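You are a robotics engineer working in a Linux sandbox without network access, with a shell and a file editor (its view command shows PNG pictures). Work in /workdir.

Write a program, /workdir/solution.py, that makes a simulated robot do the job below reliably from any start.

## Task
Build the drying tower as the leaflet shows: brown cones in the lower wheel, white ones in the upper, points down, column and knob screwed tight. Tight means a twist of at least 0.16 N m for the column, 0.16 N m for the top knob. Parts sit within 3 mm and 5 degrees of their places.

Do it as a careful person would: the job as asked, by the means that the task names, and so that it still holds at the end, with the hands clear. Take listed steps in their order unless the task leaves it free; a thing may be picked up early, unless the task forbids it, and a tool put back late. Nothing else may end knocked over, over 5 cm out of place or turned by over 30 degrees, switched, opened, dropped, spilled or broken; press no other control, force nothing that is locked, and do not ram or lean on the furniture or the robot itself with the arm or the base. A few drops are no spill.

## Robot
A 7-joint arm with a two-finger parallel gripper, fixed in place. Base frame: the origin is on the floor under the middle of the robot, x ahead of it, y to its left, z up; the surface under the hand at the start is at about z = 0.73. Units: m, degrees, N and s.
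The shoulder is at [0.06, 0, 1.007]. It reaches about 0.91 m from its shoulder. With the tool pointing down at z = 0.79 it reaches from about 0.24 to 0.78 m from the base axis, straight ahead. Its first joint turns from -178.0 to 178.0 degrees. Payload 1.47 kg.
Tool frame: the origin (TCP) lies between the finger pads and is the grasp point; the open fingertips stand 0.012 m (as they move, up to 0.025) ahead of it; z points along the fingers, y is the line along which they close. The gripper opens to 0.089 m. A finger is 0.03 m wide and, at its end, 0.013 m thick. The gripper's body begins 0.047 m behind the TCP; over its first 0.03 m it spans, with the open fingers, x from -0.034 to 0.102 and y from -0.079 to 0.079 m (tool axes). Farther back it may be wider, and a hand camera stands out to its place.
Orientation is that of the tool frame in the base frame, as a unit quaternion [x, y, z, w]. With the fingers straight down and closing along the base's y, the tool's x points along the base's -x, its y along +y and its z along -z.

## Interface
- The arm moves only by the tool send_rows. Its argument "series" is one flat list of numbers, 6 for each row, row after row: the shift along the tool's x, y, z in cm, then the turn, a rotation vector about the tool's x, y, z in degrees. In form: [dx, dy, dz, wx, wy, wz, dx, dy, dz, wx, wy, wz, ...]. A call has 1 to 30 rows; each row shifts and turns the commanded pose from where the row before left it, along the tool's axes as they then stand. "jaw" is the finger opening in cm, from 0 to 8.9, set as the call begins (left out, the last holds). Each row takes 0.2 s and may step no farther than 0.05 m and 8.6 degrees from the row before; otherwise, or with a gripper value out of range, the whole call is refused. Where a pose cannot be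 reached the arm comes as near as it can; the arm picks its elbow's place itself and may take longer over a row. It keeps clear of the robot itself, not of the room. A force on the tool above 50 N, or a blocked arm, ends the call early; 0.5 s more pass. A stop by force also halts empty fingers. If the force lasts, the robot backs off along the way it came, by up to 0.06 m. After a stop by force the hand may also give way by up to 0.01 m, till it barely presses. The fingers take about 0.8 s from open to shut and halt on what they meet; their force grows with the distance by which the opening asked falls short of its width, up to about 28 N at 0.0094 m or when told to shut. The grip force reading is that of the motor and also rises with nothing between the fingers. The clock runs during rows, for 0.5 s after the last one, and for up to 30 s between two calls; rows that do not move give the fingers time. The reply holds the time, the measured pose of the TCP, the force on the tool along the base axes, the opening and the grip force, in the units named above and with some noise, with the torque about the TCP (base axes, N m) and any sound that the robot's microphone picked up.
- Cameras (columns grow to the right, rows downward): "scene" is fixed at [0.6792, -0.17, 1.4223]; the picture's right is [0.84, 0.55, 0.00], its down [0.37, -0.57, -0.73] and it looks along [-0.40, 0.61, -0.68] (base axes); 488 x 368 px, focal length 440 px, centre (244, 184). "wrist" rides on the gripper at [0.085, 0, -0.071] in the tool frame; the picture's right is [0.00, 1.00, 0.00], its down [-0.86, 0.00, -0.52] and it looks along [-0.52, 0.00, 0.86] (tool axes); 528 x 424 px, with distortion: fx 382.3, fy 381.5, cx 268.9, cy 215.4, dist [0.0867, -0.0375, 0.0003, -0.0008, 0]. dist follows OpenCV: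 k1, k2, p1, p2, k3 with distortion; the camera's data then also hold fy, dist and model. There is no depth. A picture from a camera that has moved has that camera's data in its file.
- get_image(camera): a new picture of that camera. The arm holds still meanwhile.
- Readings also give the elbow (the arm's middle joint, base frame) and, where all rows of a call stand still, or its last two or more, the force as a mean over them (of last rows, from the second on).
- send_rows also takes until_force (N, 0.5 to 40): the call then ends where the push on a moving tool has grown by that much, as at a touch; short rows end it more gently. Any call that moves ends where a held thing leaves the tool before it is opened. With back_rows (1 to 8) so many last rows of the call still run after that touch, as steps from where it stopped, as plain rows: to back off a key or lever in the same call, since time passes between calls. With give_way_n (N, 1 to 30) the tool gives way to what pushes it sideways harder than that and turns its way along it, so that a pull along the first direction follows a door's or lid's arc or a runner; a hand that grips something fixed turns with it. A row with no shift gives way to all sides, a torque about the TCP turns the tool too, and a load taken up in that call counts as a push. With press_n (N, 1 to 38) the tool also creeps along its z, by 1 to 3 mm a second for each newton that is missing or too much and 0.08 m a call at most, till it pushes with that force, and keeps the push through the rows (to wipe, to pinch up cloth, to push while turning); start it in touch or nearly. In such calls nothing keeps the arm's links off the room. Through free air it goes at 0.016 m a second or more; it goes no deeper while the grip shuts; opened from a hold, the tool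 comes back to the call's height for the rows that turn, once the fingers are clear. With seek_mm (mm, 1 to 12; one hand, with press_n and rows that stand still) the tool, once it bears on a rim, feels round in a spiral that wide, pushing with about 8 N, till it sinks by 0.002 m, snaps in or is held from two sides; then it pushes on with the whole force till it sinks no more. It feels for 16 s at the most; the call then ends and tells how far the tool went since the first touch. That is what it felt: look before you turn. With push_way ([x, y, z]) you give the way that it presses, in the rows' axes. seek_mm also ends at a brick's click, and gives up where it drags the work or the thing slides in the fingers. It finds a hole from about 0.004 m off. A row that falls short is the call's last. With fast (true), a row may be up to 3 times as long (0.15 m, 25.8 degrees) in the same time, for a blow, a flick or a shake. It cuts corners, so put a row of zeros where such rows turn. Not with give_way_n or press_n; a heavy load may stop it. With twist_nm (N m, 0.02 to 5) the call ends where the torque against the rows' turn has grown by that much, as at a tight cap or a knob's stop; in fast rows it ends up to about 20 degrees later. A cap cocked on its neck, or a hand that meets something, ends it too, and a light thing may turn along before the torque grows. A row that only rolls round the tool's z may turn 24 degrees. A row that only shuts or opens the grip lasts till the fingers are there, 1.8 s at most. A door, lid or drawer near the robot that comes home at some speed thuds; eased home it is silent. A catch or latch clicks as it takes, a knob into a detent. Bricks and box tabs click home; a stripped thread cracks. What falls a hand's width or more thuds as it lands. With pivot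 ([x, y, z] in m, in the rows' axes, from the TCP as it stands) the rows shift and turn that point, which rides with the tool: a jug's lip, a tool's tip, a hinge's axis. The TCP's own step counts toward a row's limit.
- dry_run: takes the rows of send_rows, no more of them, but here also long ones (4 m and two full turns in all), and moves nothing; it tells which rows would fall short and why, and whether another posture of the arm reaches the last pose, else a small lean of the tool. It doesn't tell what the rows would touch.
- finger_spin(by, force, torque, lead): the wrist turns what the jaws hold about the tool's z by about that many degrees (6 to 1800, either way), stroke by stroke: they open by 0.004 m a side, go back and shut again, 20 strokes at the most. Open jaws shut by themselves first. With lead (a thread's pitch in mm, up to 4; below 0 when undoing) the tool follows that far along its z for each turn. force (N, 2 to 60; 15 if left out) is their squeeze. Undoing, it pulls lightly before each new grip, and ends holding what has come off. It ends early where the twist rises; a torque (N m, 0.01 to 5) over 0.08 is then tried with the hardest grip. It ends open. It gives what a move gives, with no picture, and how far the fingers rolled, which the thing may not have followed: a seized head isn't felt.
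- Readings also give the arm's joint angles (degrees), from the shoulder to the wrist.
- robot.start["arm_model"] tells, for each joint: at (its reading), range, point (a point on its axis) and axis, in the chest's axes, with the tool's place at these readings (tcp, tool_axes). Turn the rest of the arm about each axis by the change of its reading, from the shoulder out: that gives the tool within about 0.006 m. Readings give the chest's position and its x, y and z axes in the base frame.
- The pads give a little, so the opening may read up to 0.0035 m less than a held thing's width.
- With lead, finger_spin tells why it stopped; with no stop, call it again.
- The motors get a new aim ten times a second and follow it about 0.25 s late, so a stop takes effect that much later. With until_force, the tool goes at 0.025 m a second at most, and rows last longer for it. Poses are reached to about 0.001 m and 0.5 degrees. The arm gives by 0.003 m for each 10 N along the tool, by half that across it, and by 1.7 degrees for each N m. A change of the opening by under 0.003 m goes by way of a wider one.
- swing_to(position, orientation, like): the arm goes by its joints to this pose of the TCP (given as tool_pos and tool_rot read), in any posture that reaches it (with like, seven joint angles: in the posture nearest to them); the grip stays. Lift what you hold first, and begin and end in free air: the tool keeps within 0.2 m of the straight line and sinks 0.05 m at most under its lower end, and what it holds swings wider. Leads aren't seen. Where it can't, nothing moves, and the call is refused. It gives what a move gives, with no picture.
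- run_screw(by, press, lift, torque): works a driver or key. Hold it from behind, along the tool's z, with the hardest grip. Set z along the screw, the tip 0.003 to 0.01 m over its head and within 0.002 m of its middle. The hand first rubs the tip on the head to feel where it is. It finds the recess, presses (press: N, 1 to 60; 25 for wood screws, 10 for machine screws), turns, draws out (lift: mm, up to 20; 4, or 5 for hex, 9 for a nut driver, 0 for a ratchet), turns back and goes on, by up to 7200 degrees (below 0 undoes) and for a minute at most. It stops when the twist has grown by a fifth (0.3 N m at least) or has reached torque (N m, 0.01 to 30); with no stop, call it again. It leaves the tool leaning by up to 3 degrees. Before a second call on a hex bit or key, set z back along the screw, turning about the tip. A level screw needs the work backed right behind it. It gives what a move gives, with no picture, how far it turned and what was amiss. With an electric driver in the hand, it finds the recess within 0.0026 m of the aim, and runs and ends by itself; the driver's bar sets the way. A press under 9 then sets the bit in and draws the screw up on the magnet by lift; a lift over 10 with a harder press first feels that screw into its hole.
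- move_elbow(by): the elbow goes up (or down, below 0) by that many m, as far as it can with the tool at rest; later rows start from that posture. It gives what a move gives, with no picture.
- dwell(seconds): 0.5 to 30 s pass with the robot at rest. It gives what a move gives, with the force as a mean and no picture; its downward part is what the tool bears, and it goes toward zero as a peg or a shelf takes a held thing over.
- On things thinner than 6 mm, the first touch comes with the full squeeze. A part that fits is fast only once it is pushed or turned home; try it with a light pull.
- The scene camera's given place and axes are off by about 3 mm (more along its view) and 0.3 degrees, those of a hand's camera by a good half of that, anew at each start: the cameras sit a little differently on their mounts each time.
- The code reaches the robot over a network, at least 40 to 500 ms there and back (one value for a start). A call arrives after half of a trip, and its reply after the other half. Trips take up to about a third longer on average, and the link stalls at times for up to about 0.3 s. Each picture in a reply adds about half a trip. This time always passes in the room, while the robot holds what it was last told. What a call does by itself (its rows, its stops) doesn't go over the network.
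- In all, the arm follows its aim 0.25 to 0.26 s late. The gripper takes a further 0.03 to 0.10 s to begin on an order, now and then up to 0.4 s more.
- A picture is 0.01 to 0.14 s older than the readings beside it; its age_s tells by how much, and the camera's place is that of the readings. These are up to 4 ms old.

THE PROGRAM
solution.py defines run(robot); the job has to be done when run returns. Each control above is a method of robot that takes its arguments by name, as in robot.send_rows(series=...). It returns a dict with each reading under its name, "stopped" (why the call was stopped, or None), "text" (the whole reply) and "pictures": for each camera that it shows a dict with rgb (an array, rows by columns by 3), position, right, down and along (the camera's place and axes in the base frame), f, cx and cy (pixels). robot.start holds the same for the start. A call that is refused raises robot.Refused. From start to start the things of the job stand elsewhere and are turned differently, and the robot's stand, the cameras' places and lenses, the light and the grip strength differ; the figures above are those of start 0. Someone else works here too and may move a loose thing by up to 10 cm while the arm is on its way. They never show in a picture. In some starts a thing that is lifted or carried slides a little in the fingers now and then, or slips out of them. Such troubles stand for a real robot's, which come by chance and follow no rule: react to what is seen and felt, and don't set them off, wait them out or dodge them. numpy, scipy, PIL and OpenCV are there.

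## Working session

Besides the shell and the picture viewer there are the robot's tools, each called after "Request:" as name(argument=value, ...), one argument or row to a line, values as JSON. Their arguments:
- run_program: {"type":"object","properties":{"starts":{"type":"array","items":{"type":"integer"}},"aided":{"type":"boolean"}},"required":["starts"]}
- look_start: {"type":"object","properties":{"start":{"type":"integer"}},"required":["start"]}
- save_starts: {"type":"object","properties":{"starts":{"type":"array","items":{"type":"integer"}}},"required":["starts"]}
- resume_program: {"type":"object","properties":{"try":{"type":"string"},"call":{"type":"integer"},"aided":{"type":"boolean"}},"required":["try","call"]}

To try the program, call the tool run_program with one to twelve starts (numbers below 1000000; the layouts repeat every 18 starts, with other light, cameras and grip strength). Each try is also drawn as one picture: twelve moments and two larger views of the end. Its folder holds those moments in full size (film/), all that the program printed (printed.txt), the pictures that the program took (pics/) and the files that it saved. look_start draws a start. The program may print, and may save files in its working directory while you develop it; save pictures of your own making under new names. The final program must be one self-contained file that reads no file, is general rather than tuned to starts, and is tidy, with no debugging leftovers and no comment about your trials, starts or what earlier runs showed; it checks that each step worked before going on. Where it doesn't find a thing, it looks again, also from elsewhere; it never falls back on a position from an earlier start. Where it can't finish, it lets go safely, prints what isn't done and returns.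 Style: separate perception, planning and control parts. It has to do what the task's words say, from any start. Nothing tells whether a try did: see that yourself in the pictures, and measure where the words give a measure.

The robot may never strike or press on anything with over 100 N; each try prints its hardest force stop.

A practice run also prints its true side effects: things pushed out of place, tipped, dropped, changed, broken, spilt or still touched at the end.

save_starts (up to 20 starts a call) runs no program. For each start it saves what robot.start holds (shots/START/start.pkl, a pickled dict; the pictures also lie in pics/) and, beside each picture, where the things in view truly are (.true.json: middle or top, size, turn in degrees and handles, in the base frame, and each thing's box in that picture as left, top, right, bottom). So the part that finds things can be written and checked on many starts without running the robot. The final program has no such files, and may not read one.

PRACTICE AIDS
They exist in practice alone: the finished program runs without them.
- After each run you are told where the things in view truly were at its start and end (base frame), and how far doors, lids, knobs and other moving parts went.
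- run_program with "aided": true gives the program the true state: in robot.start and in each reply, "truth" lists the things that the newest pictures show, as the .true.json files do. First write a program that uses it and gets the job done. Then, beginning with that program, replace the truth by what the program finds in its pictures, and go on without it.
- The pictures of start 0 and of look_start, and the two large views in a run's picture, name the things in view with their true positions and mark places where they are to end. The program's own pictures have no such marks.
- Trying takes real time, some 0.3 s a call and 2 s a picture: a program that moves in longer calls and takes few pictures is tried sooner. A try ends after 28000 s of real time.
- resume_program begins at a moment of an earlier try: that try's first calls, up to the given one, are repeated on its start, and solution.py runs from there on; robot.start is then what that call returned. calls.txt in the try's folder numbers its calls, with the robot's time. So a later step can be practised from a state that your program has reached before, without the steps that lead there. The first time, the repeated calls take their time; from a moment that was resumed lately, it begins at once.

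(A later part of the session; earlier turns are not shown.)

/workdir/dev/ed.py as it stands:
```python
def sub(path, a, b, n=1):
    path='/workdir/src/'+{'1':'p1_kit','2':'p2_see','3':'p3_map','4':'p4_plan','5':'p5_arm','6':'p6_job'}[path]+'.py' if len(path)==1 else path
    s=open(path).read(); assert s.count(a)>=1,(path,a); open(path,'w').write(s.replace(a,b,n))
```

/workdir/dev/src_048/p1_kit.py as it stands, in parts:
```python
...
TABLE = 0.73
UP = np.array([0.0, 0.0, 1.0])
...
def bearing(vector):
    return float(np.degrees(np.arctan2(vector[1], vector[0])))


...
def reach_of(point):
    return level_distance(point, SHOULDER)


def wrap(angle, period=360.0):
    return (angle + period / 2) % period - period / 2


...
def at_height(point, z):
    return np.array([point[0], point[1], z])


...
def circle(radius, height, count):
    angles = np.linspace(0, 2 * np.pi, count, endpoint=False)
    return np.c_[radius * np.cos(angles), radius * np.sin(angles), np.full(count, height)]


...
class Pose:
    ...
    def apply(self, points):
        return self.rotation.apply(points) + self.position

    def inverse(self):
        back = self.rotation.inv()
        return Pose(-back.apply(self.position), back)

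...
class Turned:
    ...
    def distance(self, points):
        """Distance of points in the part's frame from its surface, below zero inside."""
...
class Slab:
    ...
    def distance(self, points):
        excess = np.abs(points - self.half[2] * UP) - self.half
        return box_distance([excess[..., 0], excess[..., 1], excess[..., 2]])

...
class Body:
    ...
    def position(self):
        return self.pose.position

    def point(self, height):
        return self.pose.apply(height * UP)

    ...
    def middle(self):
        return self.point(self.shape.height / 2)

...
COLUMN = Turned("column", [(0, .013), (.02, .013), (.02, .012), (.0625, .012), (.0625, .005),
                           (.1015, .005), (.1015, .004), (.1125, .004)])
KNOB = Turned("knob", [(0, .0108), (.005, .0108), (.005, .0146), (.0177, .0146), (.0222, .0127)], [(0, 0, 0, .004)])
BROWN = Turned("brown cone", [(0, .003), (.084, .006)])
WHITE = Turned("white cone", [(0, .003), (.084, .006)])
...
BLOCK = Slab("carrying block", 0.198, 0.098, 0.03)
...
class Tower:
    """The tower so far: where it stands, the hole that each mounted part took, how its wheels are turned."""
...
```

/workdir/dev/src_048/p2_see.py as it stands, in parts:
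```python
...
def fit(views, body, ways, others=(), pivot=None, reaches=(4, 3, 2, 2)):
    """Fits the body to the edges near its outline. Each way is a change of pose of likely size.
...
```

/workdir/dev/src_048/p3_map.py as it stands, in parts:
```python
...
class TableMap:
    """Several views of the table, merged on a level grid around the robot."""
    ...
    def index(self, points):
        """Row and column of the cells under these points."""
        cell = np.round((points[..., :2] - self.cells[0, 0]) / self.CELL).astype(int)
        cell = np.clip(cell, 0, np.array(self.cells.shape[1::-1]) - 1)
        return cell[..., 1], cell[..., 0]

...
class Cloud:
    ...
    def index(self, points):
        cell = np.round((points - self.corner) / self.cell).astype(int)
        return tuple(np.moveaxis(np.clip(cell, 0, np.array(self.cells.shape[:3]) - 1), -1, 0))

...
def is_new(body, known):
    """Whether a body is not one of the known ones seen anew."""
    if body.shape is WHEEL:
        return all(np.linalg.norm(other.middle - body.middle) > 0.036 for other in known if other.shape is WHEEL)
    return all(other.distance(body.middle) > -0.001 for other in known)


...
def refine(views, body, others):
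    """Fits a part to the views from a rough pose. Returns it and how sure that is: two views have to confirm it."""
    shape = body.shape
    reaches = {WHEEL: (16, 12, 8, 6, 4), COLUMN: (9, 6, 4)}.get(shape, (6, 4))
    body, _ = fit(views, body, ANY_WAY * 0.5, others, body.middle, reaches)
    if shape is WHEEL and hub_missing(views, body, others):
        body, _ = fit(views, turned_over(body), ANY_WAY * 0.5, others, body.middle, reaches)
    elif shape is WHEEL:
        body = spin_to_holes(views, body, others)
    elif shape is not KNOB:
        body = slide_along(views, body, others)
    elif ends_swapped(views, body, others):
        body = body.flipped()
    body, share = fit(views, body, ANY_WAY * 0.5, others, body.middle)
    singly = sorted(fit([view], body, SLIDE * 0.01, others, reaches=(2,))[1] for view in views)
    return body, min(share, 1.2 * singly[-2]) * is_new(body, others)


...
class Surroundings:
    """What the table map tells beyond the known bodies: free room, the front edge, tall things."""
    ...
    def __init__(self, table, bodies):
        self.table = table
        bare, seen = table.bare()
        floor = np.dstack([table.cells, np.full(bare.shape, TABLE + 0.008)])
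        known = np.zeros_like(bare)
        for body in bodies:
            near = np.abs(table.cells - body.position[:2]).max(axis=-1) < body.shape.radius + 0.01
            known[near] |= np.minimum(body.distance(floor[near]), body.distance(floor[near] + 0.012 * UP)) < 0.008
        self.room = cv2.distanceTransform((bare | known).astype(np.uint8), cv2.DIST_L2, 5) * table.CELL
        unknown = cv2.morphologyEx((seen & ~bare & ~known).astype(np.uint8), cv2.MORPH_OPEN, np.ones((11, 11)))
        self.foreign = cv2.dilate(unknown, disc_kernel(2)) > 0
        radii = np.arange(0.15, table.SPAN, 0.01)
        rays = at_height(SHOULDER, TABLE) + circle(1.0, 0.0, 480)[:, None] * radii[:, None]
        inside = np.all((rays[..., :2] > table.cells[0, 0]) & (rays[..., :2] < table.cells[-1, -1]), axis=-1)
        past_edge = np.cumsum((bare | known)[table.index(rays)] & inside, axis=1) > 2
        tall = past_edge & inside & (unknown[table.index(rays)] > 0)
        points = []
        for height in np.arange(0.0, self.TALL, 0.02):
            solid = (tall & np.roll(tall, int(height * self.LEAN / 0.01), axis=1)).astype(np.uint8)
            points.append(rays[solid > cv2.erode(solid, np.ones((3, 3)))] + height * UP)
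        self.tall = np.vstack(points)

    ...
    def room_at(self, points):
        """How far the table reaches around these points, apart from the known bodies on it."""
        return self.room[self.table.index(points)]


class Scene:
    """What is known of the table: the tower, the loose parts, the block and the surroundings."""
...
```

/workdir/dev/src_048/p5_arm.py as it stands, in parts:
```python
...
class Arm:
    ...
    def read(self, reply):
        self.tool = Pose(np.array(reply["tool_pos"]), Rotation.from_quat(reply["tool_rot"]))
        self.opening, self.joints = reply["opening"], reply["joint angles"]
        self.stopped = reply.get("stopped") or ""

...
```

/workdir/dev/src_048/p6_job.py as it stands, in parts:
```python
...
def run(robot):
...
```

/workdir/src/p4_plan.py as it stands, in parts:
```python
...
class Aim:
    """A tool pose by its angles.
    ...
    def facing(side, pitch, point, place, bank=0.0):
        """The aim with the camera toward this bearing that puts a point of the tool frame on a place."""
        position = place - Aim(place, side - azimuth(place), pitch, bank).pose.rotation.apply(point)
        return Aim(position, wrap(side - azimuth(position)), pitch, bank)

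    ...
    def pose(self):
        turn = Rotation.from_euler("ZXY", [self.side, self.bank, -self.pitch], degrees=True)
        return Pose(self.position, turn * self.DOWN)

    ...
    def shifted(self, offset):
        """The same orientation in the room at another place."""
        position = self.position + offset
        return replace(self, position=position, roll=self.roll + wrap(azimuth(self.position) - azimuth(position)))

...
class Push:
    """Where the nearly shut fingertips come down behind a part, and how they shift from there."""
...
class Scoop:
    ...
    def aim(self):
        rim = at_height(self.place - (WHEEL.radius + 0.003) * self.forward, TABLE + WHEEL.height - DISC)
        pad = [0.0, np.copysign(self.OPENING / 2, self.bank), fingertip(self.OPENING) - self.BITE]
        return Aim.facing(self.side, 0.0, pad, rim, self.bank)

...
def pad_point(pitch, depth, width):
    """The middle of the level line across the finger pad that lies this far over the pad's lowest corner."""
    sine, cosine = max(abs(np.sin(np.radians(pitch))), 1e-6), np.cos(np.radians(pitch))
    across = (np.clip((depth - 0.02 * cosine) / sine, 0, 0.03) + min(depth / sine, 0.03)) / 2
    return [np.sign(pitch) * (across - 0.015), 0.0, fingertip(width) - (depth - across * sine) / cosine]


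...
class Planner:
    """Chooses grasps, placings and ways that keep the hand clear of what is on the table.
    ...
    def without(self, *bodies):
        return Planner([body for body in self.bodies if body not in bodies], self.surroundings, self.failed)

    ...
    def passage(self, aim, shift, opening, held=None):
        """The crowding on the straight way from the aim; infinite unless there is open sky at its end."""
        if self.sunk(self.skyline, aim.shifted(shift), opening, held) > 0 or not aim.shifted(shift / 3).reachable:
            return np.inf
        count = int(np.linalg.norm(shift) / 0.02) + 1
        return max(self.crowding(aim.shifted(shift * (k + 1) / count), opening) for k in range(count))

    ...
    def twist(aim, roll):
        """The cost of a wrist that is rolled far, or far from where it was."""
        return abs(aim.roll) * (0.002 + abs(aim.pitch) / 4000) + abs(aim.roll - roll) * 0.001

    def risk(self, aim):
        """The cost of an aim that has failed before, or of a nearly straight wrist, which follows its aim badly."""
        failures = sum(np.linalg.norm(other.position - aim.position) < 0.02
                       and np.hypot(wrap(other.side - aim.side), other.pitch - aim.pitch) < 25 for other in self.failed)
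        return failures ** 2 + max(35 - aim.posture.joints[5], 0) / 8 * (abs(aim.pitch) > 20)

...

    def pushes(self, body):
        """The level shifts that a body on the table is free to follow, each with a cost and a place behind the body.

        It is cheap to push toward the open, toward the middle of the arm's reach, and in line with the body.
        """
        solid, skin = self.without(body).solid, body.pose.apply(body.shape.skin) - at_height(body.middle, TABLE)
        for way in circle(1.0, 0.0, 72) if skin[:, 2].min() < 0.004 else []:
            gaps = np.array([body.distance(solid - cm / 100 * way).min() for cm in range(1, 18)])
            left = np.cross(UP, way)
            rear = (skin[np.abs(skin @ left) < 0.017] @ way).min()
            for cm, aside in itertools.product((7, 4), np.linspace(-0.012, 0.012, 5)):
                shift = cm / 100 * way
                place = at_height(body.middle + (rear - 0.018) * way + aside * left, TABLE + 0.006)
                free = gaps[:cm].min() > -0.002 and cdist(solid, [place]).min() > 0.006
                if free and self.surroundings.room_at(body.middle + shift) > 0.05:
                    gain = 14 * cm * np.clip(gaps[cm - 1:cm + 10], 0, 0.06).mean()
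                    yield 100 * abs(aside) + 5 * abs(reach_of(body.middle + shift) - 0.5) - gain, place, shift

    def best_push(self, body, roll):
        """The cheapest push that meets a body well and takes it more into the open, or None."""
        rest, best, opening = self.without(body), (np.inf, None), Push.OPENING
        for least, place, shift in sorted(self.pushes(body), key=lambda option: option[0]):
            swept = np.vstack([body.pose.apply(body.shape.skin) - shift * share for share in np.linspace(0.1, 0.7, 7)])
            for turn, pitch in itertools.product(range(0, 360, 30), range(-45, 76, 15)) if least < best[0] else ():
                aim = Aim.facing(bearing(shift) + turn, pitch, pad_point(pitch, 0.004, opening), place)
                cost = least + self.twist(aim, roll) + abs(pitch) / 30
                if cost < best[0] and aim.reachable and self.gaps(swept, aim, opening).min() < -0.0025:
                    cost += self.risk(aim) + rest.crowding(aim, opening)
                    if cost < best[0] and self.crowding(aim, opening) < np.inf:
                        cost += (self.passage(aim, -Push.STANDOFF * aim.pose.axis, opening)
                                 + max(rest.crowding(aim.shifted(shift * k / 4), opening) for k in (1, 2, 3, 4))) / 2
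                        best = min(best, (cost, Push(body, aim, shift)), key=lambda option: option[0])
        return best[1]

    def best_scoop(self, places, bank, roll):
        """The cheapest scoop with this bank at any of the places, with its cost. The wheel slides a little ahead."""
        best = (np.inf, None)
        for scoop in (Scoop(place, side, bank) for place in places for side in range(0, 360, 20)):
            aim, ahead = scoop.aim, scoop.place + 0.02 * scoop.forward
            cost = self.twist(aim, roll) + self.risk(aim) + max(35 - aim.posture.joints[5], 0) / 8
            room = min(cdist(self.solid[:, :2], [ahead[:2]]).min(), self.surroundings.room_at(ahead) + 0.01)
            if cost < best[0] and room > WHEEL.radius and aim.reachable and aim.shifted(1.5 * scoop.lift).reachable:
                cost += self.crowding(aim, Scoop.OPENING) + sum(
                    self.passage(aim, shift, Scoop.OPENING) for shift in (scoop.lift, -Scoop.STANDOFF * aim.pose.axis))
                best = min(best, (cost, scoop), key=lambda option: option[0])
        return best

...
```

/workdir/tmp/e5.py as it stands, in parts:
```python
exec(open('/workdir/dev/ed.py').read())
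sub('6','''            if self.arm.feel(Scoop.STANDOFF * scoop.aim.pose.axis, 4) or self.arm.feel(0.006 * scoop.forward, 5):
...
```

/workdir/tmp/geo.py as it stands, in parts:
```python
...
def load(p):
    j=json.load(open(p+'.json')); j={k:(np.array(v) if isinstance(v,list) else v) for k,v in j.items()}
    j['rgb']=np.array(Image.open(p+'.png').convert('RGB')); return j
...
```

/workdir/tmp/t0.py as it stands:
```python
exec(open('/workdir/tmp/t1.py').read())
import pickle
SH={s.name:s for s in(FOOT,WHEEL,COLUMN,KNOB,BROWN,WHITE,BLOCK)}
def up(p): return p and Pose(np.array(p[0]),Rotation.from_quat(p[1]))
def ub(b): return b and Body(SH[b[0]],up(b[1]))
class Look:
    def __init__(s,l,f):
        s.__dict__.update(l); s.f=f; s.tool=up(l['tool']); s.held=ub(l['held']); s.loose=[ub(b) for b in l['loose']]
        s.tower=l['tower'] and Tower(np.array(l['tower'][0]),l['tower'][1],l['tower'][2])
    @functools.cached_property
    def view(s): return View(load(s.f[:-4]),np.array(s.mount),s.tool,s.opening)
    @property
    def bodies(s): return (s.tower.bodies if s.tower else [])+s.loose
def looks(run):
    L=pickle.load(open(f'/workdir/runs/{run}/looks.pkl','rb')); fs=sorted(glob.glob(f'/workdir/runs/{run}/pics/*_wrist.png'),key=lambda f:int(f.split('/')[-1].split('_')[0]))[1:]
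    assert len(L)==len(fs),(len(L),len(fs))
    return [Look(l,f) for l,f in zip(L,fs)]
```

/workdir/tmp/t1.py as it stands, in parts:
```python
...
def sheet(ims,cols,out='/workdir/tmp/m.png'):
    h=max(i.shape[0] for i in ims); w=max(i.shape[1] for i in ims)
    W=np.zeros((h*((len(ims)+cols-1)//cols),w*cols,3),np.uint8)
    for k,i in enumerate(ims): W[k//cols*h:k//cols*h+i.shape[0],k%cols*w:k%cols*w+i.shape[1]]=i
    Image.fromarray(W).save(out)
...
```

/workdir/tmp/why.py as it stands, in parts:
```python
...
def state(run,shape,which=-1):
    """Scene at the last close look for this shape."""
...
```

View /workdir/tmp/m.png

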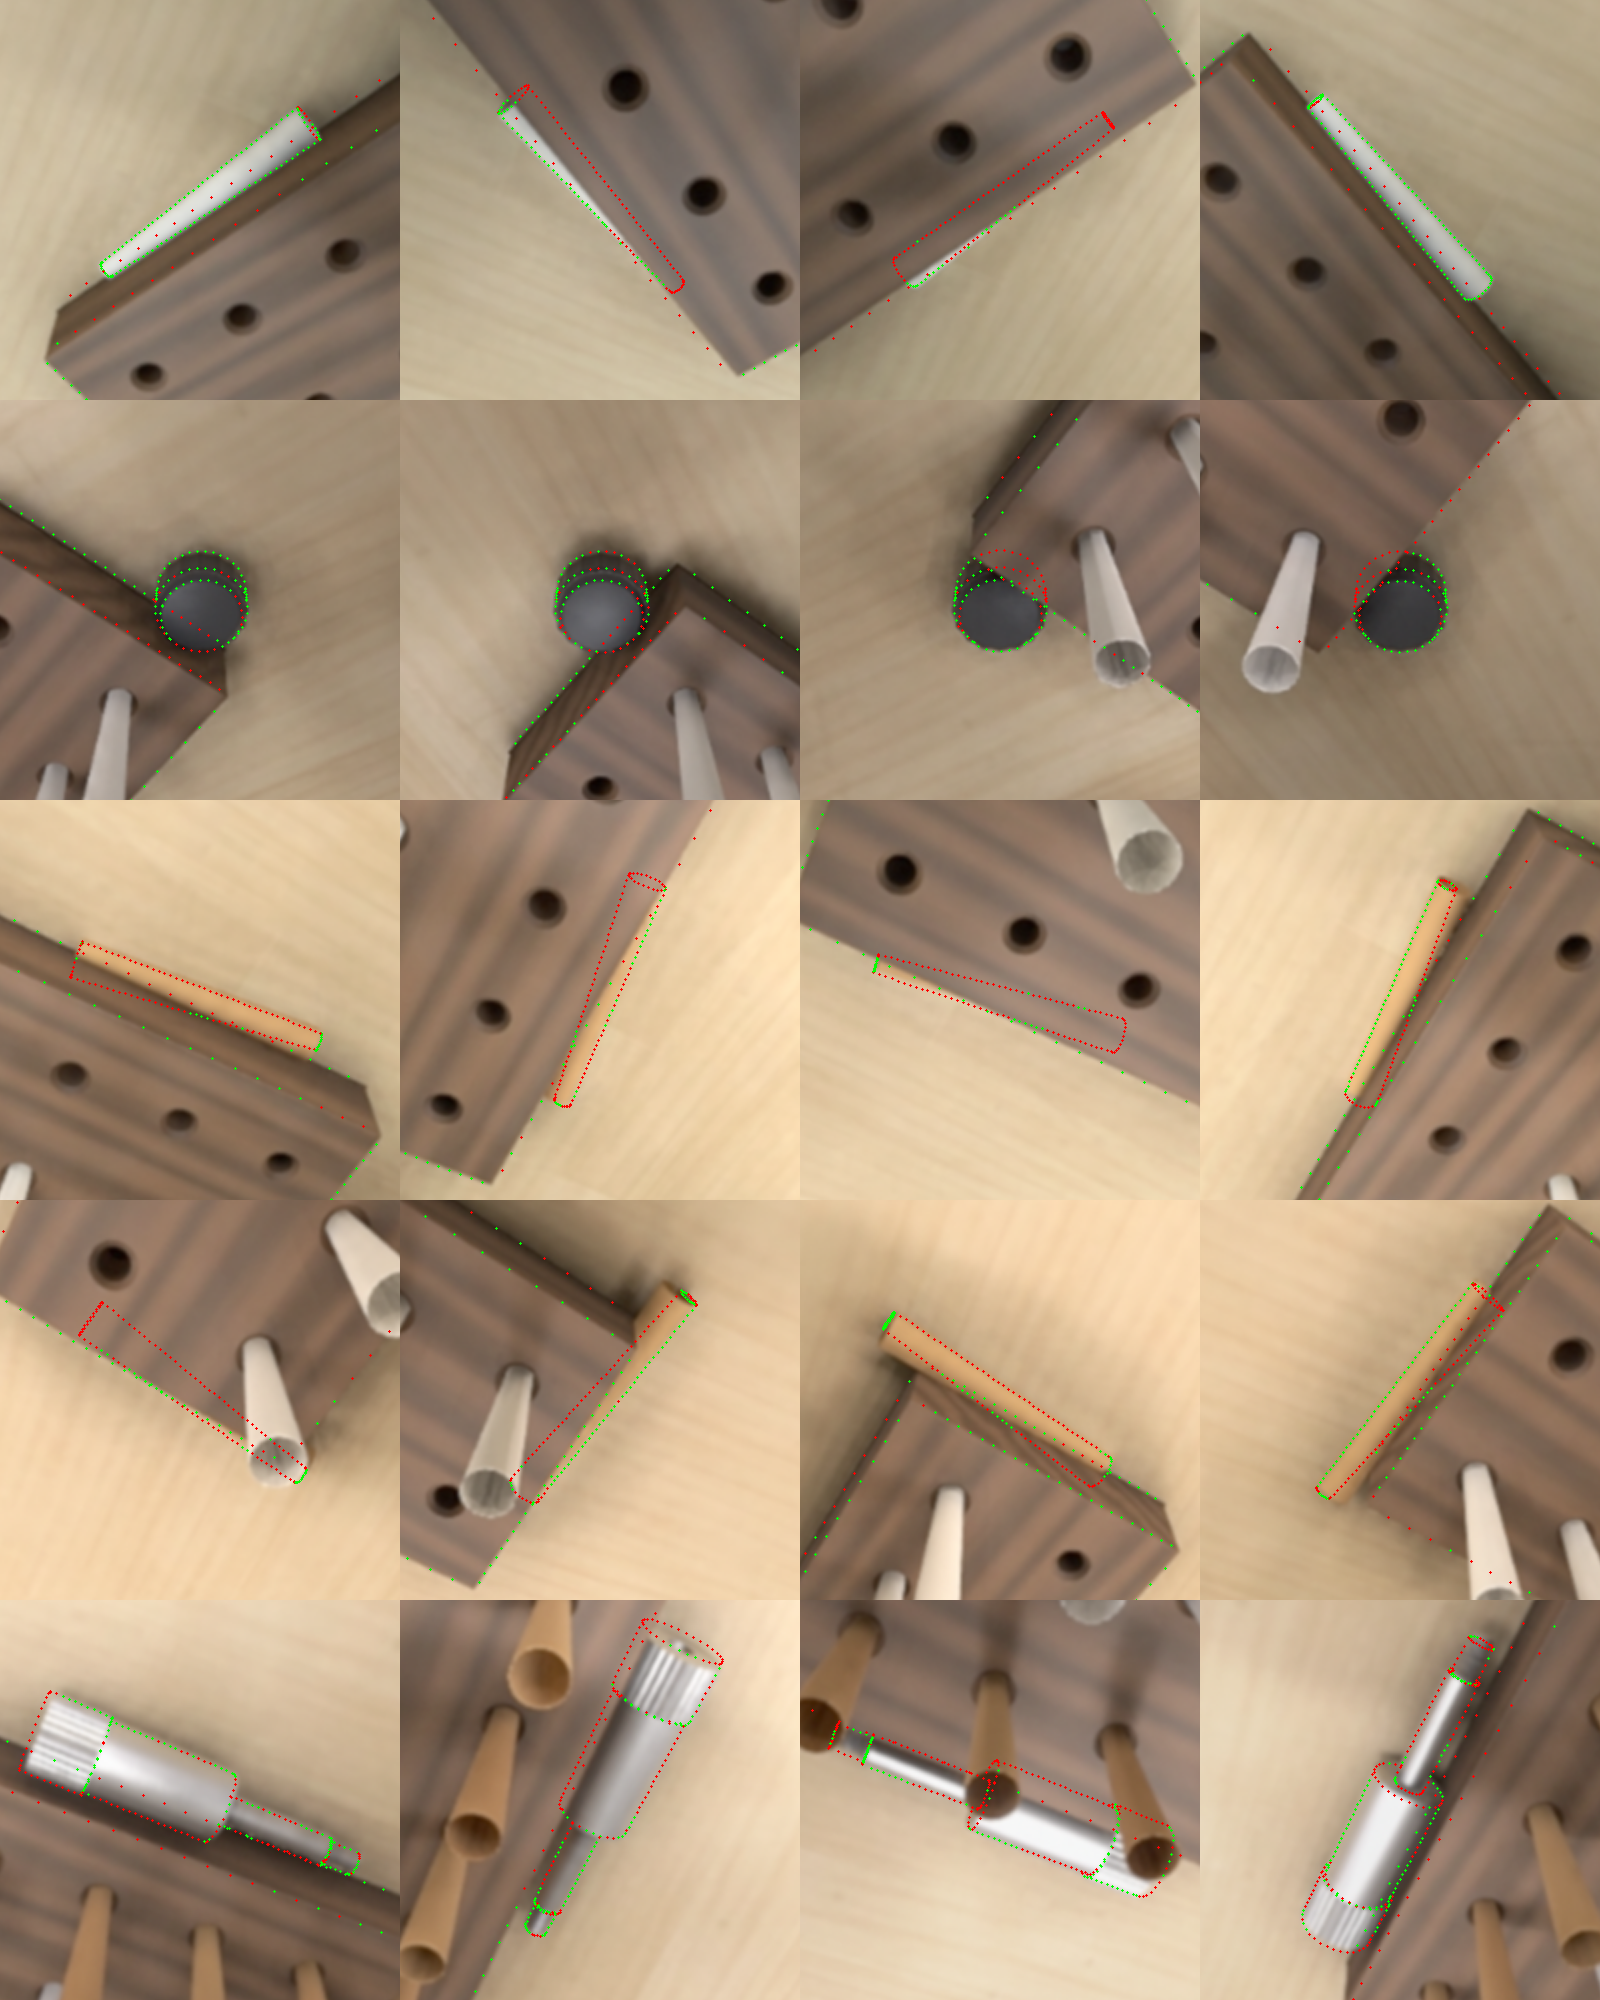

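```bash
cd /workdir && python - <<'EOF'
exec(open('/workdir/dev/ed.py').read())
sub('3','''    """Fits a part to the views from a rough pose. Returns it and how sure that is: two views have to confirm it."""
''','''    """Fits a part to the views from a rough pose. Returns it and how sure that is.

    Two views have to confirm it, and it should not reach into the block, which hides the edges that do not fit.
    """
''')
sub('3','''    return body, min(share, 1.2 * singly[-2]) * is_new(body, others)
''','''    skin = body.pose.apply(shape.skin)
    overlap = max([0.0, *(-0.002 - other.distance(skin).min() for other in others if other.shape is BLOCK)])
    return body, (min(share, 1.2 * singly[-2]) - 40 * overlap) * is_new(body, others)
''')
s=open('/workdir/src/p4_plan.py').read()
a=s.index('    def pushes(self, body):'); b=s.index('    def best_push(')
new='''    def pushes(self, body):
        """The level shifts that a body on the table is free to follow, each with a cost and a place behind the body.

        It is cheap to push toward the open and the middle of the arm's reach, and so that the body does not roll.
        """
        solid, skin = self.without(body).solid, body.pose.apply(body.shape.skin) - at_height(body.middle, TABLE)
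        for way in circle(1.0, 0.0, 72) if skin[:, 2].min() < 0.004 else []:
            gaps = np.array([body.distance(solid - cm / 100 * way).min() for cm in range(18)])
            left = np.cross(UP, way)
            behind = at_height(body.middle + ((skin[np.abs(skin @ left) < 0.017] @ way).min() - 0.018) * way, TABLE)
            for cm, aside in itertools.product((7, 4), np.linspace(-0.02, 0.02, 9)):
                shift, place = cm / 100 * way, behind + aside * left + 0.006 * UP
                free = gaps[:cm + 1].min() > min(gaps[0], 0) - 0.003 and cdist(solid, [place]).min() > 0.008
                if free and self.surroundings.room_at(body.middle + shift) > 0.04:
                    cost = 70 * abs(aside) + 5 * abs(reach_of(body.middle + shift) - 0.5) + abs(left @ body.pose.axis)
                    yield cost - 14 * cm * np.clip(gaps[cm:cm + 11], 0, 0.06).mean(), place, shift

'''
open('/workdir/src/p4_plan.py','w').write(s[:a]+new+s[b:])
EOF
cat > tmp/why2.py <<'EOF'
exec(open('/workdir/tmp/why.py').read().split("if __name__")[0])
for a in sys.argv[1:]:
    s,sh={'150':(150,WHITE),'151':(151,KNOB),'152':(152,BROWN),'153':(153,BROWN),'154':(154,COLUMN)}[a]
    S,b,V,t=state(f'050_start{s}',sh); blk=next(x for x in S.loose if x.shape is BLOCK)
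    P=Planner(S.bodies,S.surroundings); loc=blk.pose.inverse()
    print(s,'ends',loc.apply(b.point(0))*1e3,loc.apply(b.point(sh.height))*1e3,'true mid',loc.apply(t['centre'])*1e3,'pushes',len(list(P.pushes(b))),flush=True)
    t0=time.time(); p=P.best_push(b,0.)
    print('   ',p and f'way={wrap(bearing(p.shift)-blk.pose.yaw):.0f} L={np.linalg.norm(p.shift):.2f} turn={wrap(p.aim.side-bearing(p.shift)):.0f} pitch={p.aim.pitch} roll={p.aim.roll:.0f} tip={loc.apply(p.aim.pose.apply([0,0,.025]))*1e3} gap={P.without(b).gaps(P.without(b).solid,p.aim,.006).min()*1e3:.1f}',f'{time.time()-t0:.0f}s',flush=True)
EOF
export OMP_NUM_THREADS=1; (python tmp/why2.py 150 152 > tmp/ta.txt 2>&1 &); python tmp/why2.py 151 153 154; sleep 3; cat tmp/ta.txt
```

```text
Traceback (most recent call last):
  File "/workdir/tmp/why2.py", line 1, in <module>
    exec(open('/workdir/tmp/why.py').read().split("if __name__")[0])
    ~~~~^^^^^^^^^^^^^^^^^^^^^^^^^^^^^^^^^^^^^^^^^^^^^^^^^^^^^^^^^^^^
  File "<string>", line 1
    exec(open('/workdir/tmp/tight.py').read().split("
                                                    ^
SyntaxError: unterminated string literal (detected at line 1)
Traceback (most recent call last):
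  File "/workdir/tmp/why2.py", line 1, in <module>
    exec(open('/workdir/tmp/why.py').read().split("if __name__")[0])
    ~~~~^^^^^^^^^^^^^^^^^^^^^^^^^^^^^^^^^^^^^^^^^^^^^^^^^^^^^^^^^^^^
  File "<string>", line 1
    exec(open('/workdir/tmp/tight.py').read().split("
                                                    ^
SyntaxError: unterminated string literal (detected at line 1)
```

```bash
cd /workdir && sed -i '1s/.*/exec(open("\/workdir\/tmp\/why.py").read().rsplit("if __name__",1)[0])/' tmp/why2.py; export OMP_NUM_THREADS=1; (python tmp/why2.py 150 152 > tmp/ta.txt 2>&1 &); python tmp/why2.py 151 153 154; sleep 10; cat tmp/ta.txt
```

```text
151 ends [113.  -27.4   0. ] [113.  -27.4  22.2] true mid [112.8 -27.6  11. ] pushes 800
    way=-93 L=0.07 turn=90 pitch=0 roll=93 tip=[134.8   4.    1.7] gap=12.7 58s
153 ends [-102.3   20.6    3.6] [-105.   -63.3    6. ] true mid [-102.6  -21.7    4. ] pushes 204
    way=103 L=0.07 turn=90 pitch=0 roll=-65 tip=[-109.3  -84.3    1.7] gap=6.8 116s
154 ends [-75.9  62.4  13. ] [36.6 61.3 14.7] true mid [-17.9  62.7  12. ] pushes 0
    None 2s
150 ends [-71.9  50.5   3.9] [12. 53.  6.] true mid [-30.2  52.    4. ] pushes 524
```

```bash
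cd /workdir && cat tmp/ta.txt; cat > tmp/why3.py <<'EOF'
exec(open("/workdir/tmp/why.py").read().rsplit("if __name__",1)[0])
out={}
for s,sh in ((150,WHITE),(151,KNOB),(152,BROWN),(153,BROWN),(154,COLUMN)):
    S,b,V,t=state(f'050_start{s}',sh)
    sur=S.surroundings; sur.table.views=sur.table.materials=None; sur.table.pixels={}
    out[s]=(S.tower.position,S.tower.holes,S.tower.yaws,[(x.shape.name,(x.position,x.pose.rotation.as_quat())) for x in S.loose],dict(sur.__dict__,table=sur.table.cells))
pickle.dump(out,open('/workdir/tmp/states050.pkl','wb'))
EOF
cat > tmp/st.py <<'EOF'
exec(open('/workdir/tmp/tight.py').read().rsplit("if __name__",1)[0])
ST=pickle.load(open('/workdir/tmp/states050.pkl','rb'))
def st(s):
    p,h,y,loose,sur=ST[s]; S=Scene(); S.tower=Tower(p,h,y); S.loose=[ub(b) for b in loose]
    S.surroundings=Surroundings.__new__(Surroundings); S.surroundings.__dict__.update(sur)
    S.surroundings.table=TableMap.__new__(TableMap); S.surroundings.table.cells=sur['table']
    return S,S.loose[-1],next(x for x in S.loose if x.shape is BLOCK)
EOF
pkill -f why2; python tmp/why3.py; cat > tmp/why4.py <<'EOF'
exec(open('/workdir/tmp/st.py').read())
ims=[]
for s in ST:
    S,b,blk=st(s); R=S.surroundings; r,c=R.table.index(b.middle)
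    im=np.dstack([np.clip(R.room/.08,0,1)*255,(R.room>0)*120,R.foreign*255]).astype(np.uint8); cv2.circle(im,(int(c),int(r)),2,(255,255,255),-1)
    im=np.pad(im,((70,70),(70,70),(0,0))); ims.append(cv2.resize(im[r:r+140,c:c+140][::-1],None,fx=2.3,fy=2.3,interpolation=0))
sheet(ims,5)
import cProfile,pstats
S,b,blk=st(151); P=Planner(S.bodies,S.surroundings)
cProfile.run('P.best_push(b,0.)','/workdir/tmp/prof'); pstats.Stats('/workdir/tmp/prof').sort_stats('cumtime').print_stats(16)
EOF
python tmp/why4.py | cut -c1-130 | tail -24
```

```text
150 ends [-71.9  50.5   3.9] [12. 53.  6.] true mid [-30.2  52.    4. ] pushes 524
         6820964 function calls (6808121 primitive calls) in 59.809 seconds

   Ordered by: cumulative time
   List reduced from 206 to 16 due to restriction <16>

   ncalls  tottime  percall  cumtime  percall filename:lineno(function)
        1    0.000    0.000   60.147   60.147 {built-in method builtins.exec}
        1    0.000    0.000   60.147   60.147 <string>:1(<module>)
        1    0.592    0.592   60.147   60.147 <string>:453(best_push)
    10938    0.619    0.000   30.572    0.003 <string>:346(crowding)
    21210   14.946    0.001   28.942    0.001 <string>:335(gaps)
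36887/34054    0.059    0.000   14.754    0.000 {built-in method builtins.max}
     9320    0.351    0.000   11.622    0.001 <string>:111(reachable)
    13930    0.088    0.000   10.329    0.001 <string>:107(posture)
      464    0.027    0.000   10.159    0.022 <string>:356(passage)
    13930    3.984    0.000    9.076    0.001 <string>:15(__init__)
     2748    0.075    0.000    8.639    0.003 <string>:361(<genexpr>)
    32612    0.870    0.000    7.468    0.000 <string>:49(spine)
     2320    0.069    0.000    6.062    0.003 <string>:465(<genexpr>)
   335551    4.427    0.000    4.427    0.000 {method 'reduce' of 'numpy.ufunc' objects}
```

View /workdir/tmp/m.png

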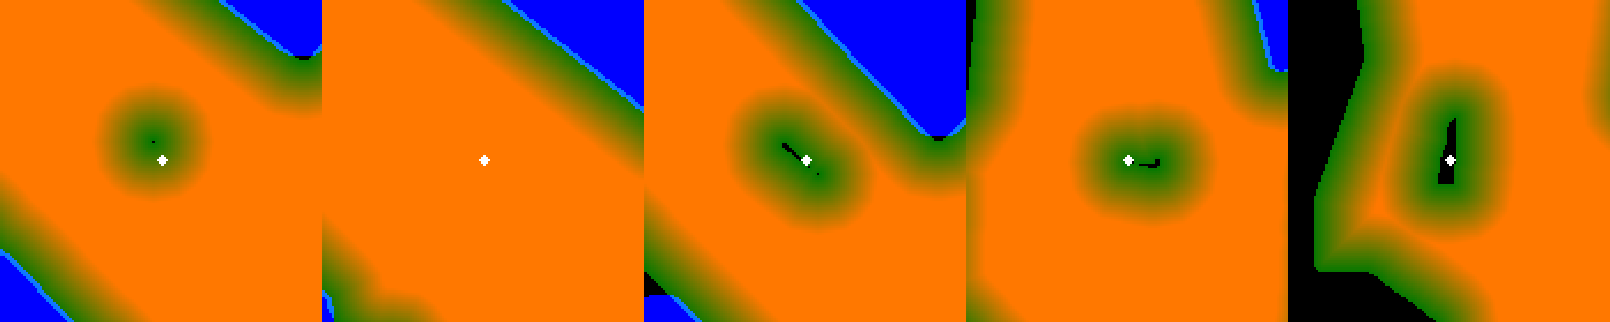

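```bash
cd /workdir && python - <<'EOF'
exec(open('/workdir/dev/ed.py').read())
sub('3','''            near = np.abs(table.cells - body.position[:2]).max(axis=-1) < body.shape.radius + 0.01
''','''            near = np.abs(table.cells - body.middle[:2]).max(axis=-1) < body.shape.radius + body.shape.height / 2
''')
s=open('/workdir/src/p4_plan.py').read()
a=s.index('    def pushes(self, body):'); b=s.index('    def best_scoop(')
new='''    def push_lines(self, body):
        """The level shifts that a body on the table is free to follow, each with a cost and a place behind the body.

        It is cheap to push toward the open and the middle of the arm's reach, and so that the body does not roll.
        """
        solid, skin = self.without(body).solid, body.pose.apply(body.shape.skin) - at_height(body.middle, TABLE)
        for way in circle(1.0, 0.0, 72) if skin[:, 2].min() < 0.004 else []:
            gaps = np.array([body.distance(solid - cm / 100 * way).min() for cm in range(18)])
            left = np.cross(UP, way)
            behind = at_height(body.middle + ((skin[np.abs(skin @ left) < 0.017] @ way).min() - 0.018) * way, TABLE)
            for cm, aside in itertools.product((7, 4), np.linspace(-0.02, 0.02, 9)):
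                shift, place = cm / 100 * way, behind + aside * left + 0.006 * UP
                room, free = cdist(solid, [place]).min(), gaps[:cm + 1].min() > min(gaps[0], 0) - 0.003
                if free and room > 0.008 and self.surroundings.room_at(body.middle + shift) > 0.04:
                    cost = 70 * abs(aside) + np.exp(3 - room / 0.005) + abs(left @ body.pose.axis)
                    gain = 14 * cm * np.clip(gaps[cm:cm + 11], 0, 0.06).mean()
                    yield cost - gain + 5 * abs(reach_of(body.middle + shift) - 0.5), place, shift

    def pushes(self, body, roll):
        """The pushes that meet a body well and leave room for the hand, with their costs; promising lines first."""
        rest, skin, opening = self.without(body), body.pose.apply(body.shape.skin), Push.OPENING
        for cost, place, shift in sorted(self.push_lines(body), key=lambda line: line[0]):
            swept = np.vstack([skin - shift * share for share in np.linspace(0.1, 0.7, 7)])
            for turn, pitch in itertools.product(range(0, 360, 30), range(-45, 76, 15)):
                aim = Aim.facing(bearing(shift) + turn, pitch, pad_point(pitch, 0.004, opening), place)
                meets = aim.reachable and self.gaps(swept, aim, opening).min() < -0.0025
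                if meets and self.crowding(aim, opening) < np.inf:
                    crowding = (max(rest.crowding(aim.shifted(shift * k / 4), opening) for k in range(5))
                                + self.passage(aim, -Push.STANDOFF * aim.pose.axis, opening))
                    if crowding < np.inf:
                        effort = self.twist(aim, roll) + abs(pitch) / 30 + self.risk(aim)
                        yield cost + crowding + effort, Push(body, aim, shift)

    def best_push(self, body, roll):
        """The cheapest of the first pushes that take a body more into the open, or None."""
        options = itertools.islice(self.pushes(body, roll), 80)
        return min(options, key=lambda option: option[0], default=(np.inf, None))[1]

'''
open('/workdir/src/p4_plan.py','w').write(s[:a]+new+s[b:])
EOF
awk 'length>120' src/*.py
cat > tmp/why5.py <<'EOF'
exec(open('/workdir/tmp/st.py').read())
for s in map(int,sys.argv[1:]):
    S,b,blk=st(s); P=Planner(S.bodies,S.surroundings); loc=blk.pose.inverse()
    print(s,'ends',loc.apply(b.point(0))*1e3,loc.apply(b.point(b.shape.height))*1e3,'lines',len(list(P.push_lines(b))),flush=True)
    t0=time.time(); p=P.best_push(b,0.)
    print('   ',p and f'way={wrap(bearing(p.shift)-blk.pose.yaw):.0f} L={np.linalg.norm(p.shift):.2f} turn={wrap(p.aim.side-bearing(p.shift)):.0f} pitch={p.aim.pitch} roll={p.aim.roll:.0f} tip={loc.apply(p.aim.pose.apply([0,0,.025]))*1e3} gap={P.without(b).gaps(P.without(b).solid,p.aim,.006).min()*1e3:.1f}',f'{time.time()-t0:.0f}s',flush=True)
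EOF
python tmp/why3.py; export OMP_NUM_THREADS=1; (timeout 400 python tmp/why5.py 150 152 > tmp/ta.txt 2>&1 &); timeout 400 python tmp/why5.py 151 153 154; sleep 10; cat tmp/ta.txt
```

```text
151 ends [113.  -27.4   0. ] [113.  -27.4  22.2] lines 800
    way=-93 L=0.07 turn=90 pitch=0 roll=93 tip=[129.9   4.3   1.7] gap=12.0 28s
153 ends [-102.3   20.6    3.6] [-105.   -63.3    6. ] lines 422
    way=-87 L=0.07 turn=-90 pitch=0 roll=-70 tip=[-122.    37.8    1.7] gap=5.8 264s
154 ends [-75.9  62.4  13. ] [36.6 61.3 14.7] lines 72
    way=3 L=0.07 turn=90 pitch=0 roll=-146 tip=[-95.4  78.4   1.7] gap=12.2 23s
150 ends [-71.9  50.5   3.9] [12. 53.  6.] lines 612
```

```bash
cd /workdir && pkill -f why5; cmp solution.py dev/candidate_048.py && echo same; wc -l solution.py src/*.py; diff -r dev/src_048 src | head -300
```

```text
same
  2512 solution.py
   346 src/p1_kit.py
   190 src/p2_see.py
   682 src/p3_map.py
   665 src/p4_plan.py
   130 src/p5_arm.py
   516 src/p6_job.py
  5041 total
diff -r dev/src_048/p3_map.py src/p3_map.py
513c513,516
<     """Fits a part to the views from a rough pose. Returns it and how sure that is: two views have to confirm it."""
---
>     """Fits a part to the views from a rough pose. Returns it and how sure that is.
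> 
>     Two views have to confirm it, and it should not reach into the block, which hides the edges that do not fit.
>     """
527c530,532
<     return body, min(share, 1.2 * singly[-2]) * is_new(body, others)
---
>     skin = body.pose.apply(shape.skin)
>     overlap = max([0.0, *(-0.002 - other.distance(skin).min() for other in others if other.shape is BLOCK)])
>     return body, (min(share, 1.2 * singly[-2]) - 40 * overlap) * is_new(body, others)
567c572
<             near = np.abs(table.cells - body.position[:2]).max(axis=-1) < body.shape.radius + 0.01
---
>             near = np.abs(table.cells - body.middle[:2]).max(axis=-1) < body.shape.radius + body.shape.height / 2
diff -r dev/src_048/p4_plan.py src/p4_plan.py
182c182
<     OPENING, LENGTH, STANDOFF = 0.006, 0.07, 0.09
---
>     OPENING, STANDOFF = 0.006, 0.09
436,437c436,440
<     def pushes(self, body):
<         """The level pushes that a body on the table is free to follow, each with the room that it then has."""
---
>     def push_lines(self, body):
>         """The level shifts that a body on the table is free to follow, each with a cost and a place behind the body.
> 
>         It is cheap to push toward the open and the middle of the arm's reach, and so that the body does not roll.
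>         """
439,446c442,467
<         for way in circle(1.0, 0.0, 24) if skin[:, 2].min() < 0.004 else []:
<             gaps = [body.distance(solid - length * way).min() for length in np.linspace(0.01, Push.LENGTH, 7)]
<             if min(gaps) > -0.001 and self.surroundings.room_at(body.middle + Push.LENGTH * way) > 0.05:
<                 rear = (skin[np.abs(skin @ np.cross(UP, way)) < 0.017] @ way).min()
<                 place = at_height(body.middle + (rear - 0.018) * way, TABLE + 0.006)
<                 for side, pitch in itertools.product(range(0, 360, 20), range(-45, 76, 15)):
<                     aim = Aim.facing(side, pitch, pad_point(pitch, 0.004, Push.OPENING), place)
<                     yield gaps[-1], Push(body, aim, Push.LENGTH * way)
---
>         for way in circle(1.0, 0.0, 72) if skin[:, 2].min() < 0.004 else []:
>             gaps = np.array([body.distance(solid - cm / 100 * way).min() for cm in range(18)])
>             left = np.cross(UP, way)
>             behind = at_height(body.middle + ((skin[np.abs(skin @ left) < 0.017] @ way).min() - 0.018) * way, TABLE)
>             for cm, aside in itertools.product((7, 4), np.linspace(-0.02, 0.02, 9)):
>                 shift, place = cm / 100 * way, behind + aside * left + 0.006 * UP
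>                 room, free = cdist(solid, [place]).min(), gaps[:cm + 1].min() > min(gaps[0], 0) - 0.003
>                 if free and room > 0.008 and self.surroundings.room_at(body.middle + shift) > 0.04:
>                     cost = 70 * abs(aside) + np.exp(3 - room / 0.005) + abs(left @ body.pose.axis)
>                     gain = 14 * cm * np.clip(gaps[cm:cm + 11], 0, 0.06).mean()
>                     yield cost - gain + 5 * abs(reach_of(body.middle + shift) - 0.5), place, shift
> 
>     def pushes(self, body, roll):
>         """The pushes that meet a body well and leave room for the hand, with their costs; promising lines first."""
>         rest, skin, opening = self.without(body), body.pose.apply(body.shape.skin), Push.OPENING
>         for cost, place, shift in sorted(self.push_lines(body), key=lambda line: line[0]):
>             swept = np.vstack([skin - shift * share for share in np.linspace(0.1, 0.7, 7)])
>             for turn, pitch in itertools.product(range(0, 360, 30), range(-45, 76, 15)):
>                 aim = Aim.facing(bearing(shift) + turn, pitch, pad_point(pitch, 0.004, opening), place)
>                 meets = aim.reachable and self.gaps(swept, aim, opening).min() < -0.0025
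>                 if meets and self.crowding(aim, opening) < np.inf:
>                     crowding = (max(rest.crowding(aim.shifted(shift * k / 4), opening) for k in range(5))
>                                 + self.passage(aim, -Push.STANDOFF * aim.pose.axis, opening))
>                     if crowding < np.inf:
>                         effort = self.twist(aim, roll) + abs(pitch) / 30 + self.risk(aim)
>                         yield cost + crowding + effort, Push(body, aim, shift)
449,460c470,472
<         """The cheapest push that takes a body more into the open, or None."""
<         rest, best = self.without(body), (np.inf, None)
<         for room, push in self.pushes(body):
<             aim = push.aim
<             cost = self.twist(aim, roll) + abs(aim.pitch) / 30 - 100 * min(room, 0.06)
<             if cost < best[0] and aim.reachable:
<                 cost += self.risk(aim) + rest.crowding(aim, Push.OPENING)
<                 if cost < best[0] and self.crowding(aim, Push.OPENING) < np.inf:
<                     cost += (self.passage(aim, -Push.STANDOFF * aim.pose.axis, Push.OPENING)
<                              + rest.passage(aim, push.shift, Push.OPENING)) / 2
<                     best = min(best, (cost, push), key=lambda option: option[0])
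<         return best[1]
---
>         """The cheapest of the first pushes that take a body more into the open, or None."""
>         options = itertools.islice(self.pushes(body, roll), 80)
>         return min(options, key=lambda option: option[0], default=(np.inf, None))[1]
```

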